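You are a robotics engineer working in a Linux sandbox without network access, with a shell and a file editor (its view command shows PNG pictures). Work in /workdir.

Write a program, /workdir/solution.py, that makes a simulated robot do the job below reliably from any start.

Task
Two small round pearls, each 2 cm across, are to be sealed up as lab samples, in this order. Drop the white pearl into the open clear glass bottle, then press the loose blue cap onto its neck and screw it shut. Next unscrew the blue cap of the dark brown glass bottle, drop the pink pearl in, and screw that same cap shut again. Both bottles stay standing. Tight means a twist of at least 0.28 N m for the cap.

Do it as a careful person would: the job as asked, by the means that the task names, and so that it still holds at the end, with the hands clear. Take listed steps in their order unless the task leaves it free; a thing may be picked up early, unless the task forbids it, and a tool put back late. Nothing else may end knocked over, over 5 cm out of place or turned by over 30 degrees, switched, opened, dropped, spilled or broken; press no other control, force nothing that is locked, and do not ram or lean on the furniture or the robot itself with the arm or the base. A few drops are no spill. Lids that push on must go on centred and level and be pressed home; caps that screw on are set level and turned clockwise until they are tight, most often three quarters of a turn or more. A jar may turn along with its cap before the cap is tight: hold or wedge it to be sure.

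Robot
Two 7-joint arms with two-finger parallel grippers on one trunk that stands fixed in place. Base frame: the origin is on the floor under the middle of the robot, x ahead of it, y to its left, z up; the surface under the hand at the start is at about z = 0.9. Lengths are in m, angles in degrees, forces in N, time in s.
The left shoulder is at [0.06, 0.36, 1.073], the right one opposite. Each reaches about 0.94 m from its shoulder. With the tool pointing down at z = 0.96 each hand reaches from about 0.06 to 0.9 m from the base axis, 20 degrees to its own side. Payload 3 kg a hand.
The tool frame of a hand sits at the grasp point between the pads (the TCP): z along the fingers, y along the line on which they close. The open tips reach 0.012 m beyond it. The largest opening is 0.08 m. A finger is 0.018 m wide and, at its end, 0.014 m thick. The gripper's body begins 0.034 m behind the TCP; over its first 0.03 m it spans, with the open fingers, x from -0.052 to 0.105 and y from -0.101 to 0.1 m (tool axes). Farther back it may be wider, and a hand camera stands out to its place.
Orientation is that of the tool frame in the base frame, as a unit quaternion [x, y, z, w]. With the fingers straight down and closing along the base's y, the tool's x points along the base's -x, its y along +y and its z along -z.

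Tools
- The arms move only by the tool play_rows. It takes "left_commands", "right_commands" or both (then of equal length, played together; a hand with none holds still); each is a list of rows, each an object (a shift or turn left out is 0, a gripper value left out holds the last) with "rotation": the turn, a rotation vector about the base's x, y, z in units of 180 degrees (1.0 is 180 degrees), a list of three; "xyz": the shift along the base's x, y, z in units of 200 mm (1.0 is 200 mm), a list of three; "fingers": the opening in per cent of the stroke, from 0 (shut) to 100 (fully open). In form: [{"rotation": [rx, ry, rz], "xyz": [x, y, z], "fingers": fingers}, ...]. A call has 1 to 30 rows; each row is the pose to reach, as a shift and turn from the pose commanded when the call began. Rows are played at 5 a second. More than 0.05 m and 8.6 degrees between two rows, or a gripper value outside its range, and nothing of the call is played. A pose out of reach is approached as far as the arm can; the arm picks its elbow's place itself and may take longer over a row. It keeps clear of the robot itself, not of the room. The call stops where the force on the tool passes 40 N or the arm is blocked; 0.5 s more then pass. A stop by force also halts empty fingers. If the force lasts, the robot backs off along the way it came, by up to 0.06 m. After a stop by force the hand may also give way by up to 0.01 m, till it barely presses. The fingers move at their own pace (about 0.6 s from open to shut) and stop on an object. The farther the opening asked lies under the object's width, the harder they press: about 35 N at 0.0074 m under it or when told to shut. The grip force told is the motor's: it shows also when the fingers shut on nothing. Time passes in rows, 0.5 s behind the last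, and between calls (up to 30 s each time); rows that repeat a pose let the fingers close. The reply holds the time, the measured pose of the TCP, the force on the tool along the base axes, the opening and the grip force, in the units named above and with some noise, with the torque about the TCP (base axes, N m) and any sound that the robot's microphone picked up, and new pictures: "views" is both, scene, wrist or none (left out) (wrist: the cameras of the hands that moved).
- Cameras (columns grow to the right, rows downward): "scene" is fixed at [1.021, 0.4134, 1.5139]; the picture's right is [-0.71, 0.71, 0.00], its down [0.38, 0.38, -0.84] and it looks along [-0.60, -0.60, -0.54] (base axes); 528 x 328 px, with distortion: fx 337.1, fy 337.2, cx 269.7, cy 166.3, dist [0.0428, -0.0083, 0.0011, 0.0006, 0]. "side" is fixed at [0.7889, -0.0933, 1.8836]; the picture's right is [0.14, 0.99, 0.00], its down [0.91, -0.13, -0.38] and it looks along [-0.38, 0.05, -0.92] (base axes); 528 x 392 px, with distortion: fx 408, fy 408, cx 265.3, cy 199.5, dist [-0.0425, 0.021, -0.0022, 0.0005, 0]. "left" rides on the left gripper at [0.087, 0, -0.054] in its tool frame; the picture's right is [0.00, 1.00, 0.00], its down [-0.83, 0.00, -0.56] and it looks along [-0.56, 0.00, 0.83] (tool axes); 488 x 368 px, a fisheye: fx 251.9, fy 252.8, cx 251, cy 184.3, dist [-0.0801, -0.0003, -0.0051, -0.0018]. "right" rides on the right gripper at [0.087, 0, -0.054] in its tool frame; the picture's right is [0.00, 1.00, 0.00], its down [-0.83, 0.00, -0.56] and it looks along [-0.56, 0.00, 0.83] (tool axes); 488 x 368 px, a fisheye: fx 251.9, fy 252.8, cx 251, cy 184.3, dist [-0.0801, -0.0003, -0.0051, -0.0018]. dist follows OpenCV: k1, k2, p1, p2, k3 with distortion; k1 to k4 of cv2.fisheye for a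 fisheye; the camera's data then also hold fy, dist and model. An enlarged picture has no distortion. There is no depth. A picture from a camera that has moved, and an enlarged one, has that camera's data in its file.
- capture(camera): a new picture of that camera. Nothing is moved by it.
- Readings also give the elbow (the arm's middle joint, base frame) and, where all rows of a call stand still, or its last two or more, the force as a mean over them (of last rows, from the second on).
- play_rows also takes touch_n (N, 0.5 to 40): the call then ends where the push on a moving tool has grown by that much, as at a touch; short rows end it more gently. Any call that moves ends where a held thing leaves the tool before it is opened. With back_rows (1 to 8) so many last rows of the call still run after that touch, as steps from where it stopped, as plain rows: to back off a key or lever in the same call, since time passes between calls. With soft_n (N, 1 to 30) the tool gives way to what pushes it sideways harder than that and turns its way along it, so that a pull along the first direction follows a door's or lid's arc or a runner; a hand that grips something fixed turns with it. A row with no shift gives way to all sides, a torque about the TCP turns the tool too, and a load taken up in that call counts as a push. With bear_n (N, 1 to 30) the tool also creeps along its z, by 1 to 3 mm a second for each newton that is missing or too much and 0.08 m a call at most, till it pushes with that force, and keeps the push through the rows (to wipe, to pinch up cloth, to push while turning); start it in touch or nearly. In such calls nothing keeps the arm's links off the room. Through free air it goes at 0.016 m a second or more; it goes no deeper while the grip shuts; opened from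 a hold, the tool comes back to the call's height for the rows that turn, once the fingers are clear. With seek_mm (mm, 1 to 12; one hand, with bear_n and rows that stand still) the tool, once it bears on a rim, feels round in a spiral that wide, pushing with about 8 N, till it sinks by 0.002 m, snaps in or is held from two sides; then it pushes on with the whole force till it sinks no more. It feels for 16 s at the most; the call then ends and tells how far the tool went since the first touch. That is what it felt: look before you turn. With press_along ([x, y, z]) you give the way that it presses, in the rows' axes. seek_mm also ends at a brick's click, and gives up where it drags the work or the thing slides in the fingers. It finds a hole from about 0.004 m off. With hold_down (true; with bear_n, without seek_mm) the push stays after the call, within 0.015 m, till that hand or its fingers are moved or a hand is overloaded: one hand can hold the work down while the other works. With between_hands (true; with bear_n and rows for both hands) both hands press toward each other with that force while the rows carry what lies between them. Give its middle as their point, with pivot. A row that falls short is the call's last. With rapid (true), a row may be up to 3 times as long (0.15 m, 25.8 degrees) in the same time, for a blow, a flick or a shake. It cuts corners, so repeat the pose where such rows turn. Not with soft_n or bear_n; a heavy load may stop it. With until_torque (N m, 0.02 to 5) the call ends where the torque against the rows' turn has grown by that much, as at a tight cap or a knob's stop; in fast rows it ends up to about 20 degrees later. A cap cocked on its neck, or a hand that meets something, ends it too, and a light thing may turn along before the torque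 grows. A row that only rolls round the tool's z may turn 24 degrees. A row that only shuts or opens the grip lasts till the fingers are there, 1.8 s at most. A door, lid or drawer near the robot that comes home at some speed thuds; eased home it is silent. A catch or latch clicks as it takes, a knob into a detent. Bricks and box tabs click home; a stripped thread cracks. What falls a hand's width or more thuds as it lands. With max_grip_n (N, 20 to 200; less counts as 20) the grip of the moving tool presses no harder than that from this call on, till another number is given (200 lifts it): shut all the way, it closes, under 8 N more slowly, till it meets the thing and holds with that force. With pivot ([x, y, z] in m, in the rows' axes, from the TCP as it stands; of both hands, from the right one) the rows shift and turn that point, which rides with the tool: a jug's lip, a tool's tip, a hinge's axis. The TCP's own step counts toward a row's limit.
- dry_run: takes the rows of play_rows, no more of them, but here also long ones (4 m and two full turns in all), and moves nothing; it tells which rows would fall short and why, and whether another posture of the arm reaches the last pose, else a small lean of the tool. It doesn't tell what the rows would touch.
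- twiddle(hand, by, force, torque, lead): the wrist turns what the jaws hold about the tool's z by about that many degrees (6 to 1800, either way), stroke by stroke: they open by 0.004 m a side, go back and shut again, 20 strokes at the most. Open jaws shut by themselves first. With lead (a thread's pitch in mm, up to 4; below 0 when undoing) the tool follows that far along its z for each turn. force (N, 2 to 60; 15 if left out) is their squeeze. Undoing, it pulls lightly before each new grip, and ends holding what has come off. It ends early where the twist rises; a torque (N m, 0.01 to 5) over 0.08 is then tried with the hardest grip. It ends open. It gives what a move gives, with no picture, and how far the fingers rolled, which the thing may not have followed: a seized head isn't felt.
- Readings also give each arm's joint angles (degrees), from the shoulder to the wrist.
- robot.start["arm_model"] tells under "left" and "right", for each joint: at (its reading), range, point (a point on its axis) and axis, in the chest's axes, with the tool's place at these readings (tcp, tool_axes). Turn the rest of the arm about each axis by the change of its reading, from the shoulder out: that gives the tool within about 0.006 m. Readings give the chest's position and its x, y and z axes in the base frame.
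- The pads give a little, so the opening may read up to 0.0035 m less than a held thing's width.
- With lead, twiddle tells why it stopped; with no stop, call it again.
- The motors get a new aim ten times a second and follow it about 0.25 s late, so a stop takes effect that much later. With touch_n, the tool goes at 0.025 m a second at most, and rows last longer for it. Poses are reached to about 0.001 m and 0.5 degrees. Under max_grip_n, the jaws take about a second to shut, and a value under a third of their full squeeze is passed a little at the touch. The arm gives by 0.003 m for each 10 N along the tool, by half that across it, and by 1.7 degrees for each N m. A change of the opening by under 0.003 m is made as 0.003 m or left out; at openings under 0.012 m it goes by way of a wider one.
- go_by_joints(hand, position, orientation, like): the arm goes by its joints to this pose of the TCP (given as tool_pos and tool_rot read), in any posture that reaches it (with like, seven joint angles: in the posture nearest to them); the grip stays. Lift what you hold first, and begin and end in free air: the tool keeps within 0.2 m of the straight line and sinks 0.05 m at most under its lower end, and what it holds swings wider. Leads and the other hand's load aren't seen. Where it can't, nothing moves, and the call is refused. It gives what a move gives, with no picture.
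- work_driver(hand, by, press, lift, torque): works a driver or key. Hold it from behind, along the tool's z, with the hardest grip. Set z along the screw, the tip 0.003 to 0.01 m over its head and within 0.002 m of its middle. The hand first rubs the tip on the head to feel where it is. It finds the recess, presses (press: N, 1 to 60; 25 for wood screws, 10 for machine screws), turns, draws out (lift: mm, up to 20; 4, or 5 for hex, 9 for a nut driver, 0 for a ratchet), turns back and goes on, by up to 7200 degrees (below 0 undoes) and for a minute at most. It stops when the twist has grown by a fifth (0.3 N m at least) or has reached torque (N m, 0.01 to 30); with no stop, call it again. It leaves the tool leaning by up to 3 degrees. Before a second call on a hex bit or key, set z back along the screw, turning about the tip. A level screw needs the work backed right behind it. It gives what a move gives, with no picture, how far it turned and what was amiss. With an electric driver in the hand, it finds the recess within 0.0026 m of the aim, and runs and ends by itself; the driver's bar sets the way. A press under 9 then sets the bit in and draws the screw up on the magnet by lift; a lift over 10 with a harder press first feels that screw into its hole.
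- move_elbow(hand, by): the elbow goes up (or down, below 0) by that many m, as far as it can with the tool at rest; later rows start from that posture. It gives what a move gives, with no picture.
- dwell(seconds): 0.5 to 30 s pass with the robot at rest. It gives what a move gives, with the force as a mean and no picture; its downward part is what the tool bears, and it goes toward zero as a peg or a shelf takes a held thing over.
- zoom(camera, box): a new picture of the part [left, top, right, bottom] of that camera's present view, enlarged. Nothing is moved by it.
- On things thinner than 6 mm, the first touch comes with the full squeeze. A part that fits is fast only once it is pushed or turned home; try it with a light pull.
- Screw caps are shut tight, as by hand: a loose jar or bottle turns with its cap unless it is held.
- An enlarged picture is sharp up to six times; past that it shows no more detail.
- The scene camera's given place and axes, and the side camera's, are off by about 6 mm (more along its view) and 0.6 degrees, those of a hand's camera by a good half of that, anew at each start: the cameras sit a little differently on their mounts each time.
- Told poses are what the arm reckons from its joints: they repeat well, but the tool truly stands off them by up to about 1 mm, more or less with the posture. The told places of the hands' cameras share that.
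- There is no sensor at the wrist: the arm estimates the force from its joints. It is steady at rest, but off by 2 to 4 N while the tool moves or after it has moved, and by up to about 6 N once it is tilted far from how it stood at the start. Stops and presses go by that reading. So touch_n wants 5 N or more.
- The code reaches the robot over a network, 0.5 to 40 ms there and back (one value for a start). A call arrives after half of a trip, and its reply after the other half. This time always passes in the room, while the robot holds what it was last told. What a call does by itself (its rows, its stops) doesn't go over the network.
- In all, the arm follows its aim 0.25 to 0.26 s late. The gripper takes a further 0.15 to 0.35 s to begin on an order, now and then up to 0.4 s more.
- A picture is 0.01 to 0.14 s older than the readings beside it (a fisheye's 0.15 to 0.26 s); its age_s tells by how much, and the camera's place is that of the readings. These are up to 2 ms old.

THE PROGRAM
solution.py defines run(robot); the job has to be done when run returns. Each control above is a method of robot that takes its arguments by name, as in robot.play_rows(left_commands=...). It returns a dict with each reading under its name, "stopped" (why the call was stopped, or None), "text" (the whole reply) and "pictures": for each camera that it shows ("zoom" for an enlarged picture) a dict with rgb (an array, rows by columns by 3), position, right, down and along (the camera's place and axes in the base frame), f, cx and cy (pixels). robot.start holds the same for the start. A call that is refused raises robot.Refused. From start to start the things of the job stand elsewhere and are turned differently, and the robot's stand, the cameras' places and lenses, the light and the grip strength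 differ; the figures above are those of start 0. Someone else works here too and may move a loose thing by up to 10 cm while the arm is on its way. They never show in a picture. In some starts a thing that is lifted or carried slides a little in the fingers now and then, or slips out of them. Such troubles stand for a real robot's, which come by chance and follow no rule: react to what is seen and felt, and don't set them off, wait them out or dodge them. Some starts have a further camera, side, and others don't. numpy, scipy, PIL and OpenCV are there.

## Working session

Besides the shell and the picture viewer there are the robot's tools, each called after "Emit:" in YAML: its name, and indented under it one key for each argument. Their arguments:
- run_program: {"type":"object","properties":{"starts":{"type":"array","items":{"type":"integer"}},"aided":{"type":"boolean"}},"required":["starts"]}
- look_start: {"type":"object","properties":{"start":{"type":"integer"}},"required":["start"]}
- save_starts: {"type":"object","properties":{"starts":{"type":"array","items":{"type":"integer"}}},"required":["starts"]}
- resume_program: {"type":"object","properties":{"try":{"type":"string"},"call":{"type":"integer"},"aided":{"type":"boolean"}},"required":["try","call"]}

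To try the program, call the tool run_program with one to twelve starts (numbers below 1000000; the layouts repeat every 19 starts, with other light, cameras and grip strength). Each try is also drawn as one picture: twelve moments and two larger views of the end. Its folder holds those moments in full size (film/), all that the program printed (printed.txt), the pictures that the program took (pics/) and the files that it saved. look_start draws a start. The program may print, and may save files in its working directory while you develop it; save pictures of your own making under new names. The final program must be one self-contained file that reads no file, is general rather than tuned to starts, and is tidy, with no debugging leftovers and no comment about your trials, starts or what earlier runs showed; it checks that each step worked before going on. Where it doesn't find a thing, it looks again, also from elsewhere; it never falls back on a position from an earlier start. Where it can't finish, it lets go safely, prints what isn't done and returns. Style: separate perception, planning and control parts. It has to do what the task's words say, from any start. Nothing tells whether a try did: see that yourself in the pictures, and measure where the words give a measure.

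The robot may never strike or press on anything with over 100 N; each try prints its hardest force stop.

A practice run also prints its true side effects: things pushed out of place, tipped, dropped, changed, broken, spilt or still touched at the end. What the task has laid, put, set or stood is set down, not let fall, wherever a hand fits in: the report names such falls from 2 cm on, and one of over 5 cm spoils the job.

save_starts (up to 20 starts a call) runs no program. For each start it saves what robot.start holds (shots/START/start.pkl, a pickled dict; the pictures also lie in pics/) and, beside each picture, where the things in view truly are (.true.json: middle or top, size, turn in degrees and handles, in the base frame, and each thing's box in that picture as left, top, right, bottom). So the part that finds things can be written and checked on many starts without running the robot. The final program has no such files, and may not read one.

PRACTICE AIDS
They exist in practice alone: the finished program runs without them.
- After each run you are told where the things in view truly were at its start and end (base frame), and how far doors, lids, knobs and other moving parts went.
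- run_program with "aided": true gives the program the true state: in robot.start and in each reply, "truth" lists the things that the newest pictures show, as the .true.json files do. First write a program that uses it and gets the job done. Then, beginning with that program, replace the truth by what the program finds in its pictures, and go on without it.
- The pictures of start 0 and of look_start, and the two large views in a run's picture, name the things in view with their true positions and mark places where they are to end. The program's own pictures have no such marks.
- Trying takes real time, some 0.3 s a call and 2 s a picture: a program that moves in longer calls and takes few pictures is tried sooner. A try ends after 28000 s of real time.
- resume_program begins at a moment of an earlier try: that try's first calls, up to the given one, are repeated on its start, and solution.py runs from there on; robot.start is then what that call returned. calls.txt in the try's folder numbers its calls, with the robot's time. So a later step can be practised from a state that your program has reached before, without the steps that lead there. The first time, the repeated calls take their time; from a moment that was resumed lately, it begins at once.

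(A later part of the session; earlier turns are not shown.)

```bash
cd /workdir && cat src/c_planning.py src/d_control.py
```

```text
# ------------------------------------------------------------------------------------------------ planning

FULLY_OPEN = 0.08
OVER_BOTTLES = BOTTLE_TOP + 0.08  # TCP height at which a hand and its load pass over the bottles
CLUTTER_TOP = TABLE + 0.03
HOLD_HEIGHT = TABLE + 0.058
TWIST_HEIGHT = CAP_SHUT + 0.007
HALF_STROKE = 35  # a hand on the cap can turn this far either way without meeting the holding hand's camera


def angle_about(axis, a, b):
    sine = np.cross(a, b) @ axis
    cosine = (a * b).sum(-1) - (a @ axis) * (b @ axis)
    return np.degrees(np.arctan2(sine, cosine))


def two_turns(outer, inner, a, b):
    """Angles about two axes that take direction a to b: both solutions stacked, NaN where there is none."""
    a, b = np.broadcast_arrays(unit(a), unit(b))
    cos = outer @ inner
    normal = np.cross(outer, inner)
    alpha = (b @ outer - cos * (a @ inner)) / (1 - cos ** 2)
    beta = (a @ inner - cos * (b @ outer)) / (1 - cos ** 2)
    rest = (1 - alpha ** 2 - beta ** 2 - 2 * alpha * beta * cos) / (normal @ normal)
    gamma = np.sqrt(np.where(rest >= 0, rest, np.nan))[:, None]
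    flat = alpha[:, None] * outer + beta[:, None] * inner
    between = np.concatenate([flat + gamma * normal, flat - gamma * normal])
    return angle_about(outer, between, np.tile(b, (2, 1))), angle_about(inner, np.tile(a, (2, 1)), between)


def spaced(a, b, step):
    """Evenly spaced values from a to b, at most `step` apart in each coordinate."""
    return np.linspace(a, b, int(np.ceil(np.abs(np.subtract(b, a)).max() / step)) + 1)


def pointing(azimuth, tilt=0):
    """Tool axes with the camera out toward `azimuth` and the fingers down, or tilted up that way (90 is level)."""
    return turn(UP, azimuth + 180) @ turn((0, 1, 0), 180 + tilt)


class Arm:
    """Kinematics of one arm, and balls that cover its links."""

    def __init__(self, start, side):
        model = start["arm_model"][side]
        axes, origin = np.array(start["chest axes"], float), np.array(start["chest position"], float)
        self.side = side
        self.at = np.array(model["at"], float)
        self.low, self.high = np.array(model["range"], float).T
        self.point = origin + np.array(model["point"]) @ axes
        self.axis = unit(np.array(model["axis"]) @ axes)
        self.tcp = origin + np.array(model["tcp"]) @ axes
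        self.rot = Rotation.from_matrix((np.array(model["tool_axes"]) @ axes).T).as_matrix()
        self.shoulder = self.point[0]
        self.link, self.centres, self.radii = self._cover()
        parked = self.postures(self.shoulder + (0.42, 0.1 * self.shoulder[1], 0.25), pointing(180))
        self.rest = parked[np.abs(parked[:, [0, 2, 4]]).sum(1).argmin()]

    def _cover(self):
        shoulder, bend, elbow, wrist = self.point[[0, 2, 3, 4]]
        fore = self.axis[4] * np.sign(self.axis[4] @ (wrist - elbow))
        out, z = self.axis[5] * np.sign(self.axis[0] @ UP), self.rot[:, 2]
        rods = [(2, shoulder, 0.25 * shoulder + 0.75 * bend, 0.06),
                (2, 0.25 * shoulder + 0.75 * bend, elbow, 0.065),
                (3, elbow - 0.055 * self.axis[3], elbow + 0.055 * self.axis[3], 0.06),
                (3, elbow, wrist - 0.3 * fore, 0.065),
                (4, wrist - 0.3 * fore, wrist - 0.22 * fore, 0.058),
                (4, wrist - 0.2 * fore + 0.03 * out, wrist - 0.1 * fore + 0.08 * out, 0.045),
                (4, wrist - 0.1 * fore + 0.085 * out, wrist + 0.085 * out, 0.042),
                (4, wrist + 0.075 * out, wrist + 0.04 * out, 0.058),
                (5, wrist + 0.02 * out, wrist - 0.005 * out, 0.055),
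                (5, wrist, self.tcp - 0.21 * z, 0.05),
                (5, self.tcp - 0.25 * z, self.tcp - 0.14 * z, 0.047)]
        balls = [(link, centre, radius) for link, a, b, radius in rods for centre in spaced(a, b, 0.6 * radius)]
        return map(np.array, zip(*balls))

    def links(self, q):
        """Turn and shift of each link from where the model has it, for an array of postures."""
        q = np.atleast_2d(q)
        rot, shift = np.tile(np.eye(3), (len(q), 1, 1)), np.zeros((len(q), 3))
        rots, shifts = [], []
        for k in range(7):
            step = turn(self.axis[k], q[:, k] - self.at[k])
            shift = shift + apply(rot, self.point[k] - step @ self.point[k])
            rot = rot @ step
            rots.append(rot)
            shifts.append(shift)
        return np.stack(rots, 1), np.stack(shifts, 1)

    def tool(self, q):
        rots, shifts = self.links(q)
        return rots[:, 6] @ self.tcp + shifts[:, 6], rots[:, 6] @ self.rot

    def body(self, q):
        rots, shifts = self.links(q)
        return apply(rots[:, self.link], self.centres) + shifts[:, self.link]

    def slack(self, q, swing=0):
        """Degrees to the nearest joint limit or to a straight elbow, with the last joint swinging either way."""
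        play = np.minimum(q - self.low, self.high - q)
        play[..., 6] -= swing
        return np.minimum(play.min(-1), q[..., 3] - 27)

    def postures(self, pos, rot):
        """The postures that reach a pose, one set for every few degrees of the last joint."""
        shoulder, elbow, wrist, flange = self.point[[0, 3, 4, 6]]
        axis = self.axis
        d7 = np.arange(self.low[6], self.high[6], 2.0) - self.at[6]
        whole = rot @ self.rot.T
        r6 = whole @ turn(axis[6], -d7)
        moved = pos + whole @ (flange - self.tcp) + r6 @ (wrist - flange)
        upper, lower = np.linalg.norm(shoulder - elbow), np.linalg.norm(wrist - elbow)
        cos = (upper ** 2 + lower ** 2 - ((moved - shoulder) ** 2).sum(1)) / (2 * upper * lower)
        d7, r6, moved, cos = (values[np.abs(cos) < 1] for values in (d7, r6, moved, cos))
        folded = angle_about(axis[3], wrist - elbow, shoulder - elbow)
        d4 = folded - np.sign(folded) * np.degrees(np.arccos(cos))
        r4 = turn(axis[3], d4)
        from_forearm = apply(r4.swapaxes(1, 2), shoulder - elbow) + elbow - wrist
        d5, d6 = two_turns(axis[4], axis[5], apply(r6.swapaxes(1, 2), shoulder - moved), from_forearm)
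        r3 = np.tile(r6, (2, 1, 1)) @ (np.tile(r4, (2, 1, 1)) @ turn(axis[4], d5) @ turn(axis[5], d6)).swapaxes(1, 2)
        d1, d2 = two_turns(axis[0], axis[1], axis[2], r3 @ axis[2])
        rest = (turn(axis[0], d1) @ turn(axis[1], d2)).swapaxes(1, 2) @ np.tile(r3, (2, 1, 1))
        d3 = angle_about(axis[2], axis[1], rest @ axis[1])
        q = self.at + np.c_[d1, d2, d3, np.tile(d4, 4), np.tile(d5, 2), np.tile(d6, 2), np.tile(d7, 4)]
        q = (q - self.low) % 360 + self.low
        return q[self.slack(q) > 0]


def hand_boxes(opening):
    """Boxes (low and high corner, in tool axes) that cover a hand: four for the body, four for the fingers."""
    body = [((-0.022, -0.103, -0.07), (0.022, 0.103, -0.035)),
            ((-0.036, -0.103, -0.142), (0.036, 0.103, -0.07)),
            ((-0.052, -0.017, -0.086), (-0.022, 0.017, -0.045)),
            ((0.036, -0.013, -0.095), (0.111, 0.013, -0.05))]
    fingers = [((-0.009, way * opening / 2, back), (0.009, way * (opening / 2 + thick), back + 0.024))
               for way in (-1, 1) for back, thick in ((-0.012, 0.016), (-0.036, 0.026))]
    return np.sort(np.array(body + fingers), axis=1)


@lru_cache
def hand_points(opening):
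    """Points on the surface of the hand's body, and of its fingers."""
    groups = []
    for low, high in hand_boxes(opening):
        points = np.array(list(product(*(spaced(a, b, 0.015) for a, b in zip(low, high)))))
        groups.append(points[(np.isclose(points, low) | np.isclose(points, high)).any(1)])
    return np.vstack(groups[:4]), np.vstack(groups[4:])


def corner_gap(across, up):
    """Distance from an upright column, given the distances from its side and from its top."""
    return np.hypot(np.maximum(across, 0), np.maximum(up, 0)) + np.minimum(np.maximum(across, up), 0)


def distance_from(mask):
    return cv2.distanceTransform((~mask).astype(np.uint8), cv2.DIST_L2, 5) * WORK_AREA.step


@dataclass
class Room:
    """What one arm has to keep clear of."""
    from_clutter: np.ndarray  # level distance, over the work area
    columns: list  # (place, radius, top) of the known things
    other: Arm
    other_posture: np.ndarray

    def gaps(self, points, radius):
        """Least distances of each set of balls from the table, the things on it, the other arm and its hand."""
        z = points[..., 2]
        things = corner_gap(WORK_AREA.read(self.from_clutter, points) - 0.003, z - CLUTTER_TOP)
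        for place, size, top in self.columns:
            across = np.linalg.norm(points[..., :2] - place[:2], axis=-1) - size
            things = np.minimum(things, corner_gap(across, z - top) - 0.003)
        balls = cdist(points.reshape(-1, 3), self.other.body(self.other_posture)[0]) - self.other.radii
        arm = balls.min(1).reshape(z.shape) - 0.015
        hand = np.full(z.shape, np.inf)
        near = arm < 0.2
        pos, rot = (part[0] for part in self.other.tool(self.other_posture))
        local, boxes = ((points[near] - pos) @ rot)[:, None], hand_boxes(FULLY_OPEN)
        outside = np.maximum(np.maximum(boxes[:, 0] - local, local - boxes[:, 1]), 0)
        hand[near] = np.linalg.norm(outside, axis=-1).min(1) - 0.001
        return np.stack([(gap - radius).min(-1) for gap in (z - TABLE, things, arm, hand)], -1)

    def hand_gaps(self, pos, rot, opening):
        """Gaps of the hand's body and fingers at each of some poses."""
        return np.concatenate([self.gaps(pos[:, None] + points @ rot.swapaxes(-1, -2), margin)
                               for points, margin in zip(hand_points(opening), (0.003, 0))], -1)

    def arm_gaps(self, arm, q):
        return self.gaps(arm.body(q), arm.radii + 0.005)


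def crowding(gaps):
    """A cost that grows as gaps shrink below three centimetres, and is endless where one closes."""
    return np.where(gaps > 0, 2 * np.maximum(1 - gaps / 0.03, 0) ** 2, np.inf).sum(-1)


@dataclass
class Way:
    """A hand's approach at one orientation: from the first stop, in free air, straight on through the others."""
    arm: Arm
    rot: np.ndarray
    stops: np.ndarray
    opening: float
    cost: float = 0.0
    swing: float = 0.0  # the hand is to turn this far either way at the last stop
    postures: np.ndarray = None


def posture_chains(way):
    """Each posture at the way's first stop, with those that the arm passes from there by the least joint motion."""
    path = np.vstack([way.stops[:1]] + [spaced(a, b, 0.06)[1:] for a, b in zip(way.stops, way.stops[1:])])
    chain = []
    for pos in path:
        postures = way.arm.postures(pos, way.rot)
        if not len(postures):
            return np.empty((0, len(path), 7))
        chain.append(postures[cdist(chain[-1], postures).argmin(1)] if chain else postures)
    chains = np.stack(chain, 1)
    return chains[np.abs(np.diff(chains, axis=1)).max((1, 2)) < 25]


def rated(way, room, limit=np.inf):
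    """The way with its best postures and its full cost. None if it can't be gone, or only above the limit."""
    arm, chains = way.arm, posture_chains(way)
    slack = arm.slack(chains, way.swing).min(1)
    strain = np.abs(chains[:, 0] - arm.rest) @ [1, 1, 1, 0.3, 0.6, 0.3, 0.2] / 100
    costs = way.cost + np.where(slack > 4, strain + 3 * np.maximum(1 - slack / 25, 0) ** 2, np.inf)
    if not (costs < limit).any():
        return None
    path = np.vstack([spaced(a, b, 0.03) for a, b in zip(way.stops, way.stops[1:])])
    swings = turn(UP, spaced(-way.swing, way.swing, 20)) @ way.rot
    costs += crowding(np.minimum(room.hand_gaps(path, way.rot, way.opening).min(0),
                                 room.hand_gaps(way.stops[-1:], swings, way.opening).min(0)))
    best = [k for k in np.argsort(costs)[:60:2] if costs[k] < limit]
    if not best:
        return None
    gaps = room.arm_gaps(arm, chains[best].reshape(-1, 7)).reshape(len(best), chains.shape[1], -1)
    costs = costs[best] + crowding(gaps.min(1))
    return replace(way, cost=costs.min(), postures=chains[best[costs.argmin()]]) if costs.min() < limit else None


def cheapest(ways, room, count=1):
    """Up to `count` ways that can be gone, the cheapest first."""
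    found = []
    for way in sorted(ways, key=lambda w: w.cost):
        limit = found[-1].cost if len(found) == count else np.inf
        if way.cost < limit and (way := rated(way, room, limit)):
            found = sorted(found + [way], key=lambda w: w.cost)[:count]
    return found


def from_above(arm, rot, stops, opening, cost=0.0, swing=0.0, height=OVER_BOTTLES):
    """Ways down through these stops: from straight above them, and from nearer to the shoulder."""
    top = at_height(stops[0], height)
    inward = unit((arm.shoulder - top) * (1, 1, 0))
    return [Way(arm, rot, np.array([top + pull * inward, *stops]), opening, cost + 20 * pull, swing)
            for pull in (0, 0.04)]


def fingers_over(point, azimuth, tilt, lift):
    """The pose that has the middle of the pads' lowest corner region on a point, and the tips `lift` under it."""
    rot = pointing(azimuth, tilt)
    lean = np.radians(tilt)
    across = -0.011 * np.sin(lean)
    lowest = 0.012 * np.cos(lean) + 0.009 * abs(np.sin(lean))
    along = (lowest - lift + across * np.sin(lean)) / np.cos(lean)
    return point - rot @ (across, 0, along), rot


def pearl_ways(arm, centre, opening):
    """Ways that bring the pads' ends to a pearl's middle, upright or, to reach farther, leaning."""
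    ways = []
    for azimuth, tilt in product(range(0, 360, 15), (0, 15, -15, 30)):
        pos, rot = fingers_over(centre, azimuth, tilt, 0.004)
        above = [pos + 0.06 * UP] if pos[2] < OVER_BOTTLES - 0.1 else [pos + 0.025 * UP]
        ways += from_above(arm, rot, above + [pos], opening, cost=abs(tilt) / 12)
    return ways


def cap_ways(arm, place):
    """Ways that take a cap from the table, or put it there."""
    pos = at_height(place, LOOSE_CAP.height + 0.005)
    return [way for azimuth in range(0, 360, 15)
            for way in from_above(arm, pointing(azimuth), [pos + 0.06 * UP, pos], 0.066)]


def calibration_ways(arm, place):
    """Ways to look at a bottle's top from two heights with the hand turned far either way."""
    stops = [at_height(place, BOTTLE_TOP + z) for z in (0.09, 0.04)]
    return [way for azimuth in range(0, 360, 30) for swing, cost in ((90, 0), (60, 1))
            for way in from_above(arm, pointing(azimuth), stops, FULLY_OPEN, cost, swing, BOTTLE_TOP + 0.1)]


def hold_ways(arm, place):
    """Ways that lower a level hand behind a bottle and then take it round the body."""
    ways = []
    for azimuth, (back, cost) in product(range(-135, 136, 5), ((0.035, 0), (0.015, 1))):
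        rot = pointing(azimuth, 86)
        ahead = unit(rot[:, 2] * (1, 1, 0))
        pos = at_height(place, HOLD_HEIGHT) - 0.004 * ahead
        behind = pos - back * ahead
        stops = [at_height(behind, BOTTLE_TOP + 0.11), at_height(behind, BOTTLE_TOP + 0.03), behind, pos]
        ways.append(Way(arm, rot, np.array(stops), FULLY_OPEN, cost))
    return ways


def twist_ways(arm, place, hold_rot):
    """Ways down onto a held bottle's cap, with the camera away from the holding hand."""
    azimuth = np.degrees(np.arctan2(hold_rot[1, 2], hold_rot[0, 2]))
    stops = [at_height(place, TWIST_HEIGHT + z) for z in (0.03, 0)]
    return from_above(arm, pointing(azimuth), stops, 0.06, swing=HALF_STROKE)


def route(arm, room, start, goal, opening):
    """Postures that take the arm from start to goal by its joints, clear of the room. None if none is found."""
    def raised(q, degrees):
        return q - np.array([0, degrees, 0, 0, 0, 0, 0])

    def clearance(q):
        gaps = np.c_[room.hand_gaps(*arm.tool(q), opening), room.arm_gaps(arm, q)].min(1)
        return np.where(arm.slack(q) > 0, gaps, -1)

    needed = min(0.03, clearance(np.array([start, goal])).min() - 0.003)
    detours = [[]]
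    for degrees in (8, 16, 30):
        detours += [[raised((start + goal) / 2, degrees)], [raised(start, degrees), raised(goal, degrees)]]
    detours += [[arm.rest], [raised(start, 20), arm.rest, raised(goal, 20)]]
    for detour in detours:
        legs = list(zip([start] + detour, detour + [goal]))
        if all(clearance(spaced(a, b, 4)).min() > needed for a, b in legs):
            return [a + (b - a) * t for a, b in legs for t in spaced(0, 1, 60 / max(60, np.abs(b - a)[:6].max()))[1:]]
    return None


def free_spots(from_obstacles, near):
    """Places with bare table round them, the roomiest and nearest to `near` first."""
    xy, room = WORK_AREA.xy[::10, ::10].reshape(-1, 2), from_obstacles[::10, ::10].ravel()
    cost = np.linalg.norm(xy - near[:2], axis=1) - 3 * np.minimum(room, 0.1)
    return [xy[k] for k in np.argsort(cost) if room[k] > 0.05]


# ------------------------------------------------------------------------------------------------- control

GENTLE_GRIP, FULL_GRIP = 22, 200


class Hand:
    """One arm's gripper and camera."""

    def __init__(self, robot, side, readings):
        self.robot, self.side, self.readings = robot, side, readings
        self.arm = Arm(robot.start, side)
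        self.mount = np.zeros(6)
        self.load = None  # the loose thing that it carries
        self.way_out = []  # places that lead back to free air, the last one first
        self._lens = robot.start["pictures"][side]
        self._lens_pose = self.pos, self.rot

    def _reading(self, name):
        return np.array(self.readings[f"{self.side}_{name}"], float)

    pos = property(lambda self: self._reading("tool_pos"))
    rot = property(lambda self: Rotation.from_quat(self._reading("tool_rot")).as_matrix())
    joints = property(lambda self: self._reading("joint angles"))
    width = property(lambda self: float(self._reading("width")))
    torque = property(lambda self: self._reading("ft_torque") @ UP)

    def is_at(self, posture):
        pos, rot = self.arm.tool(posture)
        return (np.linalg.norm(self.pos - pos) < 0.005 and np.abs(self.rot - rot).max() < 0.03
                and np.abs(self.joints - posture).max() < 20)

    def _call(self, control, may_stop=False, **arguments):
        """Make a call and keep its readings. Tells whether it was stopped, which is a mishap unless expected."""
        try:
            reply = control(**arguments)
        except self.robot.Refused as refusal:
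            raise Mishap(f"the {self.side} arm refused a move: {refusal}") from refusal
        self.readings.update(reply)
        if self.load is not None and self.width < self.load.width - 0.006:
            lost, self.load = self.load, None
            raise Mishap(f"the {lost.name} slipped out of the {self.side} hand")
        if reply["stopped"] and not may_stop:
            raise Mishap(f"the {self.side} hand was stopped: {reply['stopped']}")
        return bool(reply["stopped"])

    def _play(self, rows, **options):
        return self._call(self.robot.play_rows, **{f"{self.side}_commands": rows}, **options)

    def step(self, shift=(0, 0, 0), spin=(0, 0, 0), pace=(0.03, 8), **options):
        """Shift, and turn by a rotation vector, at most at this pace (m and degrees) a row."""
        shift, spin = np.array(shift, float), np.array(spin, float)
        count = int(np.clip(np.ceil(max(np.linalg.norm(shift) / pace[0], np.linalg.norm(spin) / pace[1])), 1, 30))
        return self._play([{"xyz": (shift * k / count / 0.2).tolist(), "rotation": (spin * k / count / 180).tolist()}
                           for k in range(1, count + 1)], **options)

    def move(self, pos, rot=None, **options):
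        spin = np.zeros(3) if rot is None else Rotation.from_matrix(rot @ self.rot.T).as_rotvec(degrees=True)
        return self.step(pos - self.pos, spin, **options)

    def settle(self, pos, rot=None, within=0.0005):
        """Correct the small error that a move leaves."""
        for _ in range(4):
            if np.linalg.norm(pos - self.pos) < within:
                return
            self.move(pos, rot)
        if np.linalg.norm(pos - self.pos) > within + 0.002:
            raise Mishap(f"the {self.side} hand did not reach its place")

    def advance(self, pos, rot, guarded=False):
        """Go on along an approach and keep the way back. A guarded move is slow and stops at a touch."""
        self.way_out.append(self.pos)
        self.move(pos, rot, **({"pace": (0.005, 4), "touch_n": 10} if guarded else {}))
        self.settle(pos, rot, within=0.0015)

    def back_out(self):
        while self.way_out:
            self.move(self.way_out[-1], pace=(0.02, 8))
            self.way_out.pop()

    def travel(self, postures):
        for q in postures:
            pos, rot = self.arm.tool(q)
            self._call(self.robot.go_by_joints, hand=self.side, position=pos[0].tolist(),
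                       orientation=Rotation.from_matrix(rot[0]).as_quat().tolist(), like=q.tolist())

    def open(self, width):
        self.load = None
        if abs(self.width - width) > 0.002:
            self._play([{"fingers": 100 * width / FULLY_OPEN}] * 2)

    def grip(self, width, force):
        """Shut the fingers, which must meet something of this width."""
        self._play([{"fingers": 0}] * 3, max_grip_n=force)
        if not -0.0045 < self.width - width < 0.003:
            raise Mishap(f"the {self.side} hand shut to {self.width:.4f} m, not on a thing {width:.4f} m wide")

    def press(self, force, **options):
        """Creep along the fingers until they push with this force."""
        self._play([{"xyz": [0, 0, 0]}] * 12, may_stop=True, bear_n=force, **options)

    def pause(self):
        self._call(self.robot.dwell, seconds=0.5)

    def wide_view(self):
        self.pause()
        return View(self.robot.capture(camera=self.side)["pictures"][self.side], self.mount)

    def close_view(self, point, radius):
        """An enlarged view of the ball round a point."""
        self.pause()
        pos, rot = self._lens_pose
        moved = self.rot @ rot.T
        lens = {**self._lens, **{axis: moved @ self._lens[axis] for axis in ("right", "down", "along")},
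                "position": self.pos + moved @ (self._lens["position"] - pos)}
        view = View(lens, self.mount)
        size = np.array(view.rgb.shape[1::-1])
        half = np.clip(np.arcsin(min(radius / np.linalg.norm(point - view.origin), 1)) * lens["f"], 40, 150)
        middle = np.clip(view.project(point), half, size - half)
        box = np.r_[middle - half, middle + half].astype(int).tolist()
        return View(self.robot.zoom(camera=self.side, box=box)["pictures"]["zoom"], self.mount)
```

```bash
cd /workdir && cat src/e_job.py dev/tail.py build.sh
```

```text
# ------------------------------------------------------------------------------------------------- the job

ATTEMPTS = 6
TIGHT_TWIST = 0.45  # as the arms read it, which leaves their error above the 0.28 N m asked for


@dataclass(eq=False)
class Thing:
    name: str
    look: Look
    width: float
    place: np.ndarray = None  # where it was last seen on the table
    on_table: bool = True
    dark_glass: bool = None  # bottles only

    @property
    def is_bottle(self):
        return self.dark_glass is not None

    @property
    def centre(self):
        return at_height(self.place, self.look.height)

    def columns(self):
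        if self.is_bottle:
            return [(self.place, BOTTLE_RADIUS, BOTTLE_SHOULDER + 0.005), (self.place, CAP_RADIUS, BOTTLE_TOP + 0.011)]
        return [(self.place, self.width / 2, 2 * self.look.height - TABLE)]


class Job:
    def __init__(self, robot):
        readings = dict(robot.start)
        self.hands = [Hand(robot, side, readings) for side in SIDES]
        self.clear = Thing("clear bottle", OPEN_BOTTLE, 2 * BOTTLE_RADIUS, dark_glass=False)
        self.brown = Thing("brown bottle", CAPPED_BOTTLE, 2 * BOTTLE_RADIUS, dark_glass=True)
        self.white = Thing("white pearl", WHITE_PEARL, 2 * PEARL_RADIUS)
        self.pink = Thing("pink pearl", PINK_PEARL, 2 * PEARL_RADIUS)
        self.loose_cap = Thing("loose cap", LOOSE_CAP, 2 * CAP_RADIUS)
        self.brown_cap = Thing("brown bottle's cap", LOOSE_CAP, 2 * CAP_RADIUS, on_table=False)
        self.things = [self.clear, self.brown, self.loose_cap, self.brown_cap, self.white, self.pink]
        self.holder, self.held = None, None
        self.from_clutter = self.from_edge = distance_from(np.zeros(WORK_AREA.xy.shape[:2], bool))

    def run(self):
        steps = [("find the things and check the hand cameras", self.prepare),
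                 ("drop the white pearl into the clear bottle", lambda: self.drop(self.white, self.clear)),
                 ("screw the loose cap onto the clear bottle", lambda: self.close(self.clear, self.loose_cap)),
                 ("unscrew the brown bottle's cap", lambda: self.uncap(self.brown, self.brown_cap)),
                 ("drop the pink pearl into the brown bottle", lambda: self.drop(self.pink, self.brown)),
                 ("screw the brown bottle shut again", lambda: self.close(self.brown, self.brown_cap))]
        for k, (what, step) in enumerate(steps):
            if not self.attempt(what, step):
                print("Not done: " + "; ".join(what for what, _ in steps[k:]) + ".")
                return
        print("Both pearls are sealed in their bottles.")

    def attempt(self, what, step):
        for k in range(ATTEMPTS):
            try:
                if k:
                    self.survey()
                step()
                self.let_go()
                return True
            except Mishap as mishap:
                print(f"Trying to {what}: {mishap}.")
                self.let_go()
        return False

    def let_go(self):
        """Put down what is carried, release what is held and park both arms."""
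        for hand in sorted(self.hands, key=lambda h: h is self.holder):
            for _ in range(3):
                try:
                    self.withdraw(hand)
                    break
                except Mishap as mishap:
                    print(f"While letting go: {mishap}.")

    def withdraw(self, hand):
        if hand.load is not None:
            hand.back_out()
            self.put_down(hand)
        if hand is self.holder:
            hand.open(FULLY_OPEN)
            self.holder = self.held = None
        elif hand.way_out:
            hand.open(min(max(hand.width + 0.012, 0.04), FULLY_OPEN))
        hand.back_out()
        hand.open(FULLY_OPEN)
        self.travel(hand, hand.arm.rest)

    # Keeping track of the things

    def lying_about(self):
        return [thing for thing in self.things if thing.on_table and thing.place is not None]

    def survey(self, wanted=()):
        """Look over the table again; for wanted things that don't show, from other places as well."""
        views = {hand.wide_view(): hand for hand in self.hands if hand is not self.holder}
        missing = [thing for thing in self.things
                   if thing.on_table and thing is not self.held and not self.spot(thing, views)]
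        if all(hand.is_at(hand.arm.rest) for hand in self.hands):
            self.chart(views)
        for hand, posture in self.viewpoints():
            if not any(thing in missing for thing in wanted):
                return
            self.travel(hand, posture)
            views = {hand.wide_view(): hand}
            missing = [thing for thing in missing if not self.spot(thing, views)]
            self.travel(hand, hand.arm.rest)
        for thing in wanted:
            if thing in missing:
                raise Mishap(f"the {thing.name} is nowhere to be seen")

    def viewpoints(self):
        for (ahead, inward, azimuth), hand in product(((0.5, 0.25, 180), (0.62, 0.1, 110), (0.62, 0.1, 250)), self.hands):
            pos = hand.arm.shoulder + (ahead, -inward * np.sign(hand.arm.shoulder[1]), 0.17)
            way = Way(hand.arm, pointing(azimuth), np.array([pos + 0.01 * UP, pos]), FULLY_OPEN)
            if hand is not self.holder and hand.load is None and (way := rated(way, self.room(hand))):
                yield hand, way.postures[0]

    def spot(self, thing, views):
        """Check the likely places of a thing in enlarged views, and note where it is. Tells whether it was found."""
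        looks = [thing.look] + [look for look in (OPEN_BOTTLE, CAPPED_BOTTLE) if thing.is_bottle and look is not thing.look]
        for look in looks:
            for place, clearest in likely_places(list(views), look):
                for view in clearest:
                    if thing.is_bottle and is_dark_glass(view, place) != thing.dark_glass:
                        continue
                    found = self.sight(views[view], look, place, 0.02)
                    if found is not None:
                        thing.look, thing.place = look, found
                        return True
        return False

    def sight(self, hand, look, expected, within):
        """The place of a thing near the expected one, from an enlarged view of this hand; None if it isn't there."""
        expected = at_height(expected, look.height)
        view = hand.close_view(expected, within + look.size + 0.005)
        centre = measure(view, look, expected, within)
        return None if centre is None else view.on_level(centre, look.height)[:2]

    def chart(self, views):
        """Map the table's edge and whatever else lies on it."""
        bare, top = map_table(views)
        for thing in self.lying_about():
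            bare |= WORK_AREA.near(thing.place, thing.width / 2 + 0.015)
        self.from_clutter, self.from_edge = distance_from(top & ~bare), distance_from(~top)

    def room(self, hand, but=None, other_posture=None):
        other = self.partner(hand)
        columns = [column for thing in self.lying_about() if thing is not but for column in thing.columns()]
        return Room(self.from_clutter, columns, other.arm, other.joints if other_posture is None else other_posture)

    def partner(self, hand):
        return self.hands[1 - self.hands.index(hand)]

    # Getting there

    def travel(self, hand, posture):
        if hand.is_at(posture):
            return
        postures = route(hand.arm, self.room(hand), hand.joints, posture, FULLY_OPEN)
        if postures is None:
            raise Mishap(f"no free path was found for the {hand.side} arm")
        hand.travel(postures)

    def best_way(self, hand, ways, thing):
        return next(iter(cheapest(ways, self.room(hand, but=thing))), None)

    def approach(self, hand, thing, plan):
        """Take a hand to the last stop but one of a planned way, looking at the thing from each stop.

        If the thing isn't where it was, it is sought and the way planned anew. Gives the way, moved onto the thing.
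        """
        for _ in range(3):
            way, planned = plan(), thing.place
            if way is None:
                raise Mishap(f"the {hand.side} hand has no free way to the {thing.name}")
            if hand.load is None:
                hand.open(way.opening)
            self.travel(hand, way.postures[0])
            for k, stop in enumerate(way.stops[:2]):
                if k:
                    hand.advance(stop + at_height(thing.place - planned, 0), way.rot)
                if hand.load is not None and k:
                    continue
                seen = self.sight(hand, thing.look, thing.place, 0.02)
                if seen is not None:
                    thing.place = seen
                if seen is None or apart(seen, planned) > 0.008:
                    break
            else:
                return replace(way, stops=way.stops + at_height(thing.place - planned, 0))
            hand.back_out()
            if seen is None:
                self.survey([thing])
        raise Mishap(f"the {thing.name} is not where it was seen")

    # The steps

    def prepare(self):
        self.survey([thing for thing in self.things if thing.on_table])
        for hand in self.hands:
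            self.travel(hand, hand.arm.rest)
        for hand in self.hands:
            if not hand.mount.any():
                self.calibrate(hand)
        self.survey()

    def calibrate(self, hand):
        """Find how the hand's camera sits on its mount, by looking at the nearer bottle's top from several poses."""
        bottle = min((self.clear, self.brown), key=lambda b: apart(b.place, hand.arm.shoulder))
        way = self.approach(hand, bottle, lambda: self.best_way(hand, calibration_ways(hand.arm, bottle.place), None))
        sightings = []
        for stop, side in ((1, -1), (2, -1), (2, 1), (1, 1)):
            hand.move(way.stops[stop], turn(UP, side * way.swing) @ way.rot)
            view = hand.close_view(bottle.centre, bottle.look.size + 0.015)
            sightings.append((view, measure(view, bottle.look, bottle.centre, 0.02)))
        self.withdraw(hand)
        sightings = [(view, centre) for view, centre in sightings if centre is not None]
        mount = calibrate(sightings, bottle.look.height) if len(sightings) > 2 else None
        if mount is None:
            raise Mishap(f"the {hand.side} camera's views of the {bottle.name} disagree")
        hand.mount = mount

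    def pick(self, hand, thing):
        is_cap = thing.look is LOOSE_CAP

        def plan():
            ways = cap_ways(hand.arm, thing.place) if is_cap else pearl_ways(hand.arm, thing.centre, 0.04)
            return self.best_way(hand, ways, thing)

        way = self.approach(hand, thing, plan)
        hand.advance(way.stops[-1], way.rot, guarded=True)
        hand.settle(way.stops[-1], way.rot, within=0.0008)
        hand.grip(thing.width, FULL_GRIP if is_cap else GENTLE_GRIP)
        hand.load = thing
        thing.place = None
        hand.back_out()

    def put_down(self, hand):
        """Set the hand's load on a free spot nearby."""
        thing = hand.load
        room = np.minimum(self.from_clutter, self.from_edge)
        for other in self.lying_about():
            room = np.minimum(room, np.linalg.norm(WORK_AREA.xy - other.place, axis=-1) - other.width / 2 - 0.03)
        for spot in free_spots(room, hand.pos)[:60]:
            centre = at_height(spot, thing.look.height)
            ways = cap_ways(hand.arm, spot) if thing.look is LOOSE_CAP else pearl_ways(hand.arm, centre, 0.04)
            way = self.best_way(hand, ways, None)
            if way is not None:
                break
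        else:
            raise Mishap(f"no free spot was found for the {thing.name}")
        self.travel(hand, way.postures[0])
        hand.advance(way.stops[1], way.rot)
        pos, rot = self.pose_for_cap(hand, centre, way.rot) if thing.look is LOOSE_CAP else (way.stops[-1], way.rot)
        hand.advance(pos + 0.004 * UP, rot, guarded=True)
        hand.move(pos - 0.001 * UP, rot, pace=(0.001, 4), touch_n=7, may_stop=True)
        hand.open(way.opening)
        thing.place = spot
        hand.back_out()

    def pose_for_cap(self, hand, centre, rot):
        """The pose near orientation `rot` that has the carried cap level at `centre`, however it sits in the fingers."""
        expected = hand.pos + 0.005 * hand.rot[:, 2]
        view = hand.close_view(expected, LOOSE_CAP.size + 0.012)
        fit = fit_outline(view, LOOSE_CAP, expected, hand.rot, hinge=hand.rot[:, 1])
        if fit is None:
            raise Mishap("the cap is not seen properly between the fingers")
        offset, lean = (fit[0] - hand.pos) @ hand.rot, hand.rot.T @ fit[1]
        rot = rot @ lean.T
        return centre - rot @ offset, rot

    def drop(self, pearl, bottle):
        if not pearl.on_table:
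            return
        if pearl.place is None:
            self.survey([pearl])
        over_mouth = lambda hand: pearl_ways(hand.arm, at_height(bottle.place, BOTTLE_TOP + 0.009), 0.03)
        hand = min(self.hands, key=lambda h: max(apart(t.place, h.arm.shoulder) for t in (pearl, bottle)))
        self.pick(hand, pearl)
        way = self.approach(hand, bottle, lambda: self.best_way(hand, over_mouth(hand), bottle))
        hand.advance(way.stops[-1], way.rot, guarded=True)
        hand.open(way.opening)
        self.withdraw(hand)
        self.survey()
        if pearl.place is not None and apart(pearl.place, bottle.place) > BOTTLE_RADIUS:
            raise Mishap(f"the {pearl.name} fell beside the {bottle.name}")
        pearl.on_table = False

    def hold(self, bottle, cap=None):
        """Hold a bottle so that the other hand, which is returned, can work its cap and fetch `cap`."""
        worker = min(self.hands, key=lambda h: max(apart(t.place, h.arm.shoulder) for t in (bottle, cap) if t))
        holder = self.partner(worker)

        def plan():
            choices = []
            for way in cheapest(hold_ways(holder.arm, bottle.place), self.room(holder, but=bottle), count=30):
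                beside = way.postures[-1]
                work = [cheapest(twist_ways(worker.arm, bottle.place, way.rot), self.room(worker, bottle, beside))]
                if cap and work[0]:
                    work.append(cheapest(cap_ways(worker.arm, cap.place), self.room(worker, cap, beside)))
                if all(work):
                    choices.append(replace(way, cost=way.cost + sum(ways[0].cost for ways in work)))
                if len(choices) == 4:
                    break
            return min(choices, key=lambda w: w.cost, default=None)

        way = self.approach(holder, bottle, plan)
        self.holder = holder
        for stop in way.stops[2:]:
            holder.advance(stop, way.rot, guarded=True)
        holder.settle(way.stops[-1], way.rot, within=0.0008)
        holder.grip(bottle.width, FULL_GRIP)
        self.held = bottle
        return worker

    def reach_top(self, hand, bottle):
        return self.approach(hand, bottle, lambda: self.best_way(
            hand, twist_ways(hand.arm, bottle.place, self.holder.rot), bottle))

    def stroke(self, hand, way, direction, **options):
        """Take a new grip on the cap and turn it one stroke: direction 1 undoes it, -1 does it up.

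        Gives the twist that is left at the end, as the mean of what the two hands feel.
        """
        hand.open(way.opening)
        start = turn(UP, -direction * HALF_STROKE) @ way.rot
        hand.move(way.stops[-1], start)
        hand.settle(way.stops[-1], start)
        idle = self.holder.torque - hand.torque
        hand.grip(2 * CAP_RADIUS, FULL_GRIP)
        angle = 2 * HALF_STROKE * direction
        hand.step(THREAD_PITCH * angle / 360 * UP, angle * UP, **options)
        hand.pause()
        if abs(self.holder.width - 2 * BOTTLE_RADIUS) > 0.005:
            raise Mishap("the bottle has shifted in the holding hand")
        return direction * (self.holder.torque - hand.torque - idle) / 2

    def close(self, bottle, cap):
        if bottle.look is OPEN_BOTTLE and cap.place is None:
            self.survey([cap])
        cap.on_table = bottle.look is OPEN_BOTTLE
        hand = self.hold(bottle, cap if cap.on_table else None)
        if cap.on_table:
            self.pick(hand, cap)
        way = self.reach_top(hand, bottle)
        if cap.on_table:
            self.seat(hand, way, bottle)
            cap.on_table, bottle.look = False, CAPPED_BOTTLE
        else:
            hand.advance(way.stops[-1], way.rot, guarded=True)
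        turning = {"pace": (0.01, 3), "until_torque": 0.6, "may_stop": True}
        self.stroke(hand, way, -1, bear_n=10, **turning)
        for _ in range(14):
            if self.stroke(hand, way, -1, **turning) > TIGHT_TWIST:
                return
        raise Mishap("the cap does not get tight")

    def seat(self, hand, way, bottle):
        """Press the carried cap onto the bottle's neck."""
        on_rim = BOTTLE_TOP + CAP_HEIGHT / 2
        pos, rot = self.pose_for_cap(hand, at_height(bottle.place, on_rim), way.rot)
        hand.advance(pos + 0.003 * UP, rot)
        hand.settle(pos + 0.003 * UP, rot, within=0.0003)
        for options in ({}, {"seek_mm": 5}):
            hand.press(12, **options)
            if pos[2] - hand.pos[2] > 0.011:
                hand.open(way.opening)
                return
        raise Mishap("the cap does not go down over the neck")

    def uncap(self, bottle, cap):
        if bottle.look is OPEN_BOTTLE:
            cap.on_table = True
            return
        hand = self.hold(bottle)
        way = self.reach_top(hand, bottle)
        hand.advance(way.stops[-1], way.rot, guarded=True)
        for strokes in (8, 3, 3):
            for _ in range(strokes):
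                self.stroke(hand, way, 1, pace=(0.01, 6))
            if not hand.step(0.022 * UP, pace=(0.002, 8), touch_n=9, may_stop=True):
                break
            hand.move(way.stops[-1])
        else:
            raise Mishap("the cap does not come off")
        hand.load, cap.on_table, bottle.look = cap, True, OPEN_BOTTLE
        hand.back_out()
        if self.sight(hand, OPEN_BOTTLE, bottle.place, 0.02) is None:
            raise Mishap(f"the {bottle.name} does not look open")
        self.put_down(hand)


def run(robot):
    Job(robot).run()


# development logging
import pickle as _pk, time as _tm, traceback as _tb
_LOG = open("log.txt", "w")
_ST = {"n": 0, "truth": [], "t": 0, "looks": []}
_NAMES = {id(WHITE_PEARL): "white", id(PINK_PEARL): "pink", id(LOOSE_CAP): "cap", id(CAPPED_BOTTLE): "capped", id(OPEN_BOTTLE): "mouth"}
def _log(*a):
    print("[%d %.0fs]" % (_ST["n"], _ST["t"]), *a, file=_LOG, flush=True)
def _true(place, names):
    c = [t for t in _ST["truth"] if "centre" in t and t["name"] in names]
    return min(c, key=lambda t: apart(t["centre"], place), default=None)
class _Spy:
    def __init__(s, robot):
        s._r = robot; s.start = robot.start; s.Refused = robot.Refused
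    def __getattr__(s, name):
        def call(**kw):
            try:
                r = getattr(s._r, name)(**kw)
            except s.Refused as e:
                _log("REFUSED", name, e); raise
            _ST["n"] += 1; _ST["t"] = r.get("time_s", _ST["t"])
            if "truth" in r: _ST["truth"] = r["truth"]
            for t in r.get("truth", []):
                if "centre" in t and t["name"] in ("cap", "lab bottle", "coin pearl"): _ST.setdefault("seen", []).append((_ST["n"], t["name"], t["centre"], t["tilt"], t["yaw"]))
            if name in ("play_rows", "go_by_joints"):
                h = kw.get("hand") or ("left" if "left_commands" in kw else "right")
                R = Rotation.from_quat(r[h + "_tool_rot"]).as_matrix()
                opt = {k: v for k, v in kw.items() if k not in ("hand", "position", "orientation", "like", "left_commands", "right_commands")}
                _log(name[:2], h[0], r[h + "_tool_pos"], "yaw %.1f" % np.degrees(np.arctan2(-R[0, 1], R[1, 1])), "F", r[h + "_wrist_force"], "Tz", r["left_ft_torque"][2], r["right_ft_torque"][2], "w", r[h + "_width"], "g", r[h + "_grasp_force"],
                     "q", np.round(r[h + "_joint angles"]).astype(int).tolist(), ("like %s" % np.round(kw["like"]).astype(int).tolist()) if "like" in kw else "", opt or "", r.get("heard") or "", ("STOP " + r["stopped"][:150]) if r["stopped"] else "",
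                     {k: v for k, v in r.items() if "short" in k or "seek" in k or "sank" in k} or "")
            return r
        return call
def _wrap(cls, name, show=None):
    f = getattr(cls, name)
    def g(self, *a, **k):
        _log(">>", name, *[x.name if isinstance(x, Thing) else x.side for x in a if isinstance(x, (Thing, Hand))])
        r = f(self, *a, **k)
        if show: _log("<<", name, show(self, r, *a))
        return r
    setattr(cls, name, g)
for _n in ("survey", "pick", "put_down", "drop", "hold", "close", "seat", "uncap", "let_go", "shift", "relay", "right_cap"):
    if hasattr(Job, _n): _wrap(Job, _n)
_wrap(Job, "calibrate", lambda s, r, h: "%s %s" % ((h.mount[:3] * 1000).round(1), np.degrees(h.mount[3:]).round(2)))
_wrap(Job, "stroke", lambda s, r, *a: "%.2f %s" % (r, [(t["name"][:3], t["centre"], t["yaw"], t["tilt"]) for t in (_true(s.held.place, [n]) for n in ("cap", "lab bottle")) if t]))
_wrap(Job, "approach", lambda s, r, *a: "cost %.1f" % r.cost)
_measure, _fit, _cal = measure, fit_outline, calibrate
def measure(view, look, expected, within):
    c = _measure(view, look, expected, within)
    n = _NAMES.get(id(look), "?")
    t = _true(expected, {"white": ["coin pearl"], "pink": ["coin pearl"], "mouth": ["lab bottle"]}.get(n, ["cap"]))
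    _ST["looks"].append(dict(call=_ST["n"], picture=view.picture, origin=view.origin, axes=view.axes, look=n, expected=expected, within=within, found=c, truth=t))
    p = None if c is None else view.on_level(c, look.height)
    _log("see", n, "exp", np.round(expected[:2], 4), "range %.2f" % np.linalg.norm(view.origin - expected), "NONE" if c is None else "%s dz %.1f" % (p[:2].round(4), 1000 * (c[2] - look.height)),
         "" if t is None else "true %s tilt %s" % (t["centre"], t["tilt"]), "" if t is None or c is None else "ERR %s" % (1000 * (p[:2] - t["centre"][:2])).round(1))
    return c
def fit_outline(view, look, centre, rot=np.eye(3), hinge=None):
    r = _fit(view, look, centre, rot, hinge)
    if hinge is not None:
        t = _true(centre, ["cap"])
        _ST["looks"].append(dict(call=_ST["n"], picture=view.picture, origin=view.origin, axes=view.axes, look="inhand", expected=centre, rot=rot, found=r, truth=t))
        _log("inhand", "NONE" if r is None else "%s tool %s lean %.1f" % (r[0].round(4), (1000 * (r[0] - centre) @ rot).round(1), np.degrees(np.arcsin(rot[:, 0] @ r[1][:, 2]))), "" if t is None else "true %s tilt %s" % (t["centre"], t["tilt"]))
    return r
_print = print
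def run(robot):
    import builtins
    def both(*a, **k):
        _print(*a, **k)
        if "file" not in k: _log("PRINT", *a)
    globals()["print"] = both
    t0 = _tm.time()
    try:
        Job(_Spy(robot)).run()
    except Exception:
        both(_tb.format_exc())
    for l in _ST["looks"]:
        l["picture"] = {k: v for k, v in l["picture"].items()}
        l["picture"]["rgb"] = cv2.imencode(".png", l["picture"]["rgb"])[1]
    _pk.dump(_ST, open("looks.pkl", "wb"))
    _print("calls", _ST["n"], "robot time", _ST["t"], "real %.0f" % (_tm.time() - t0))
#!/bin/bash
cd /workdir
if [ "$1" = final ]; then cat src/[a-e]_*.py > solution.py; else cat src/[a-e]_*.py dev/tail.py $2 > solution.py; fi
python3 -m py_compile solution.py && wc -l solution.py
```

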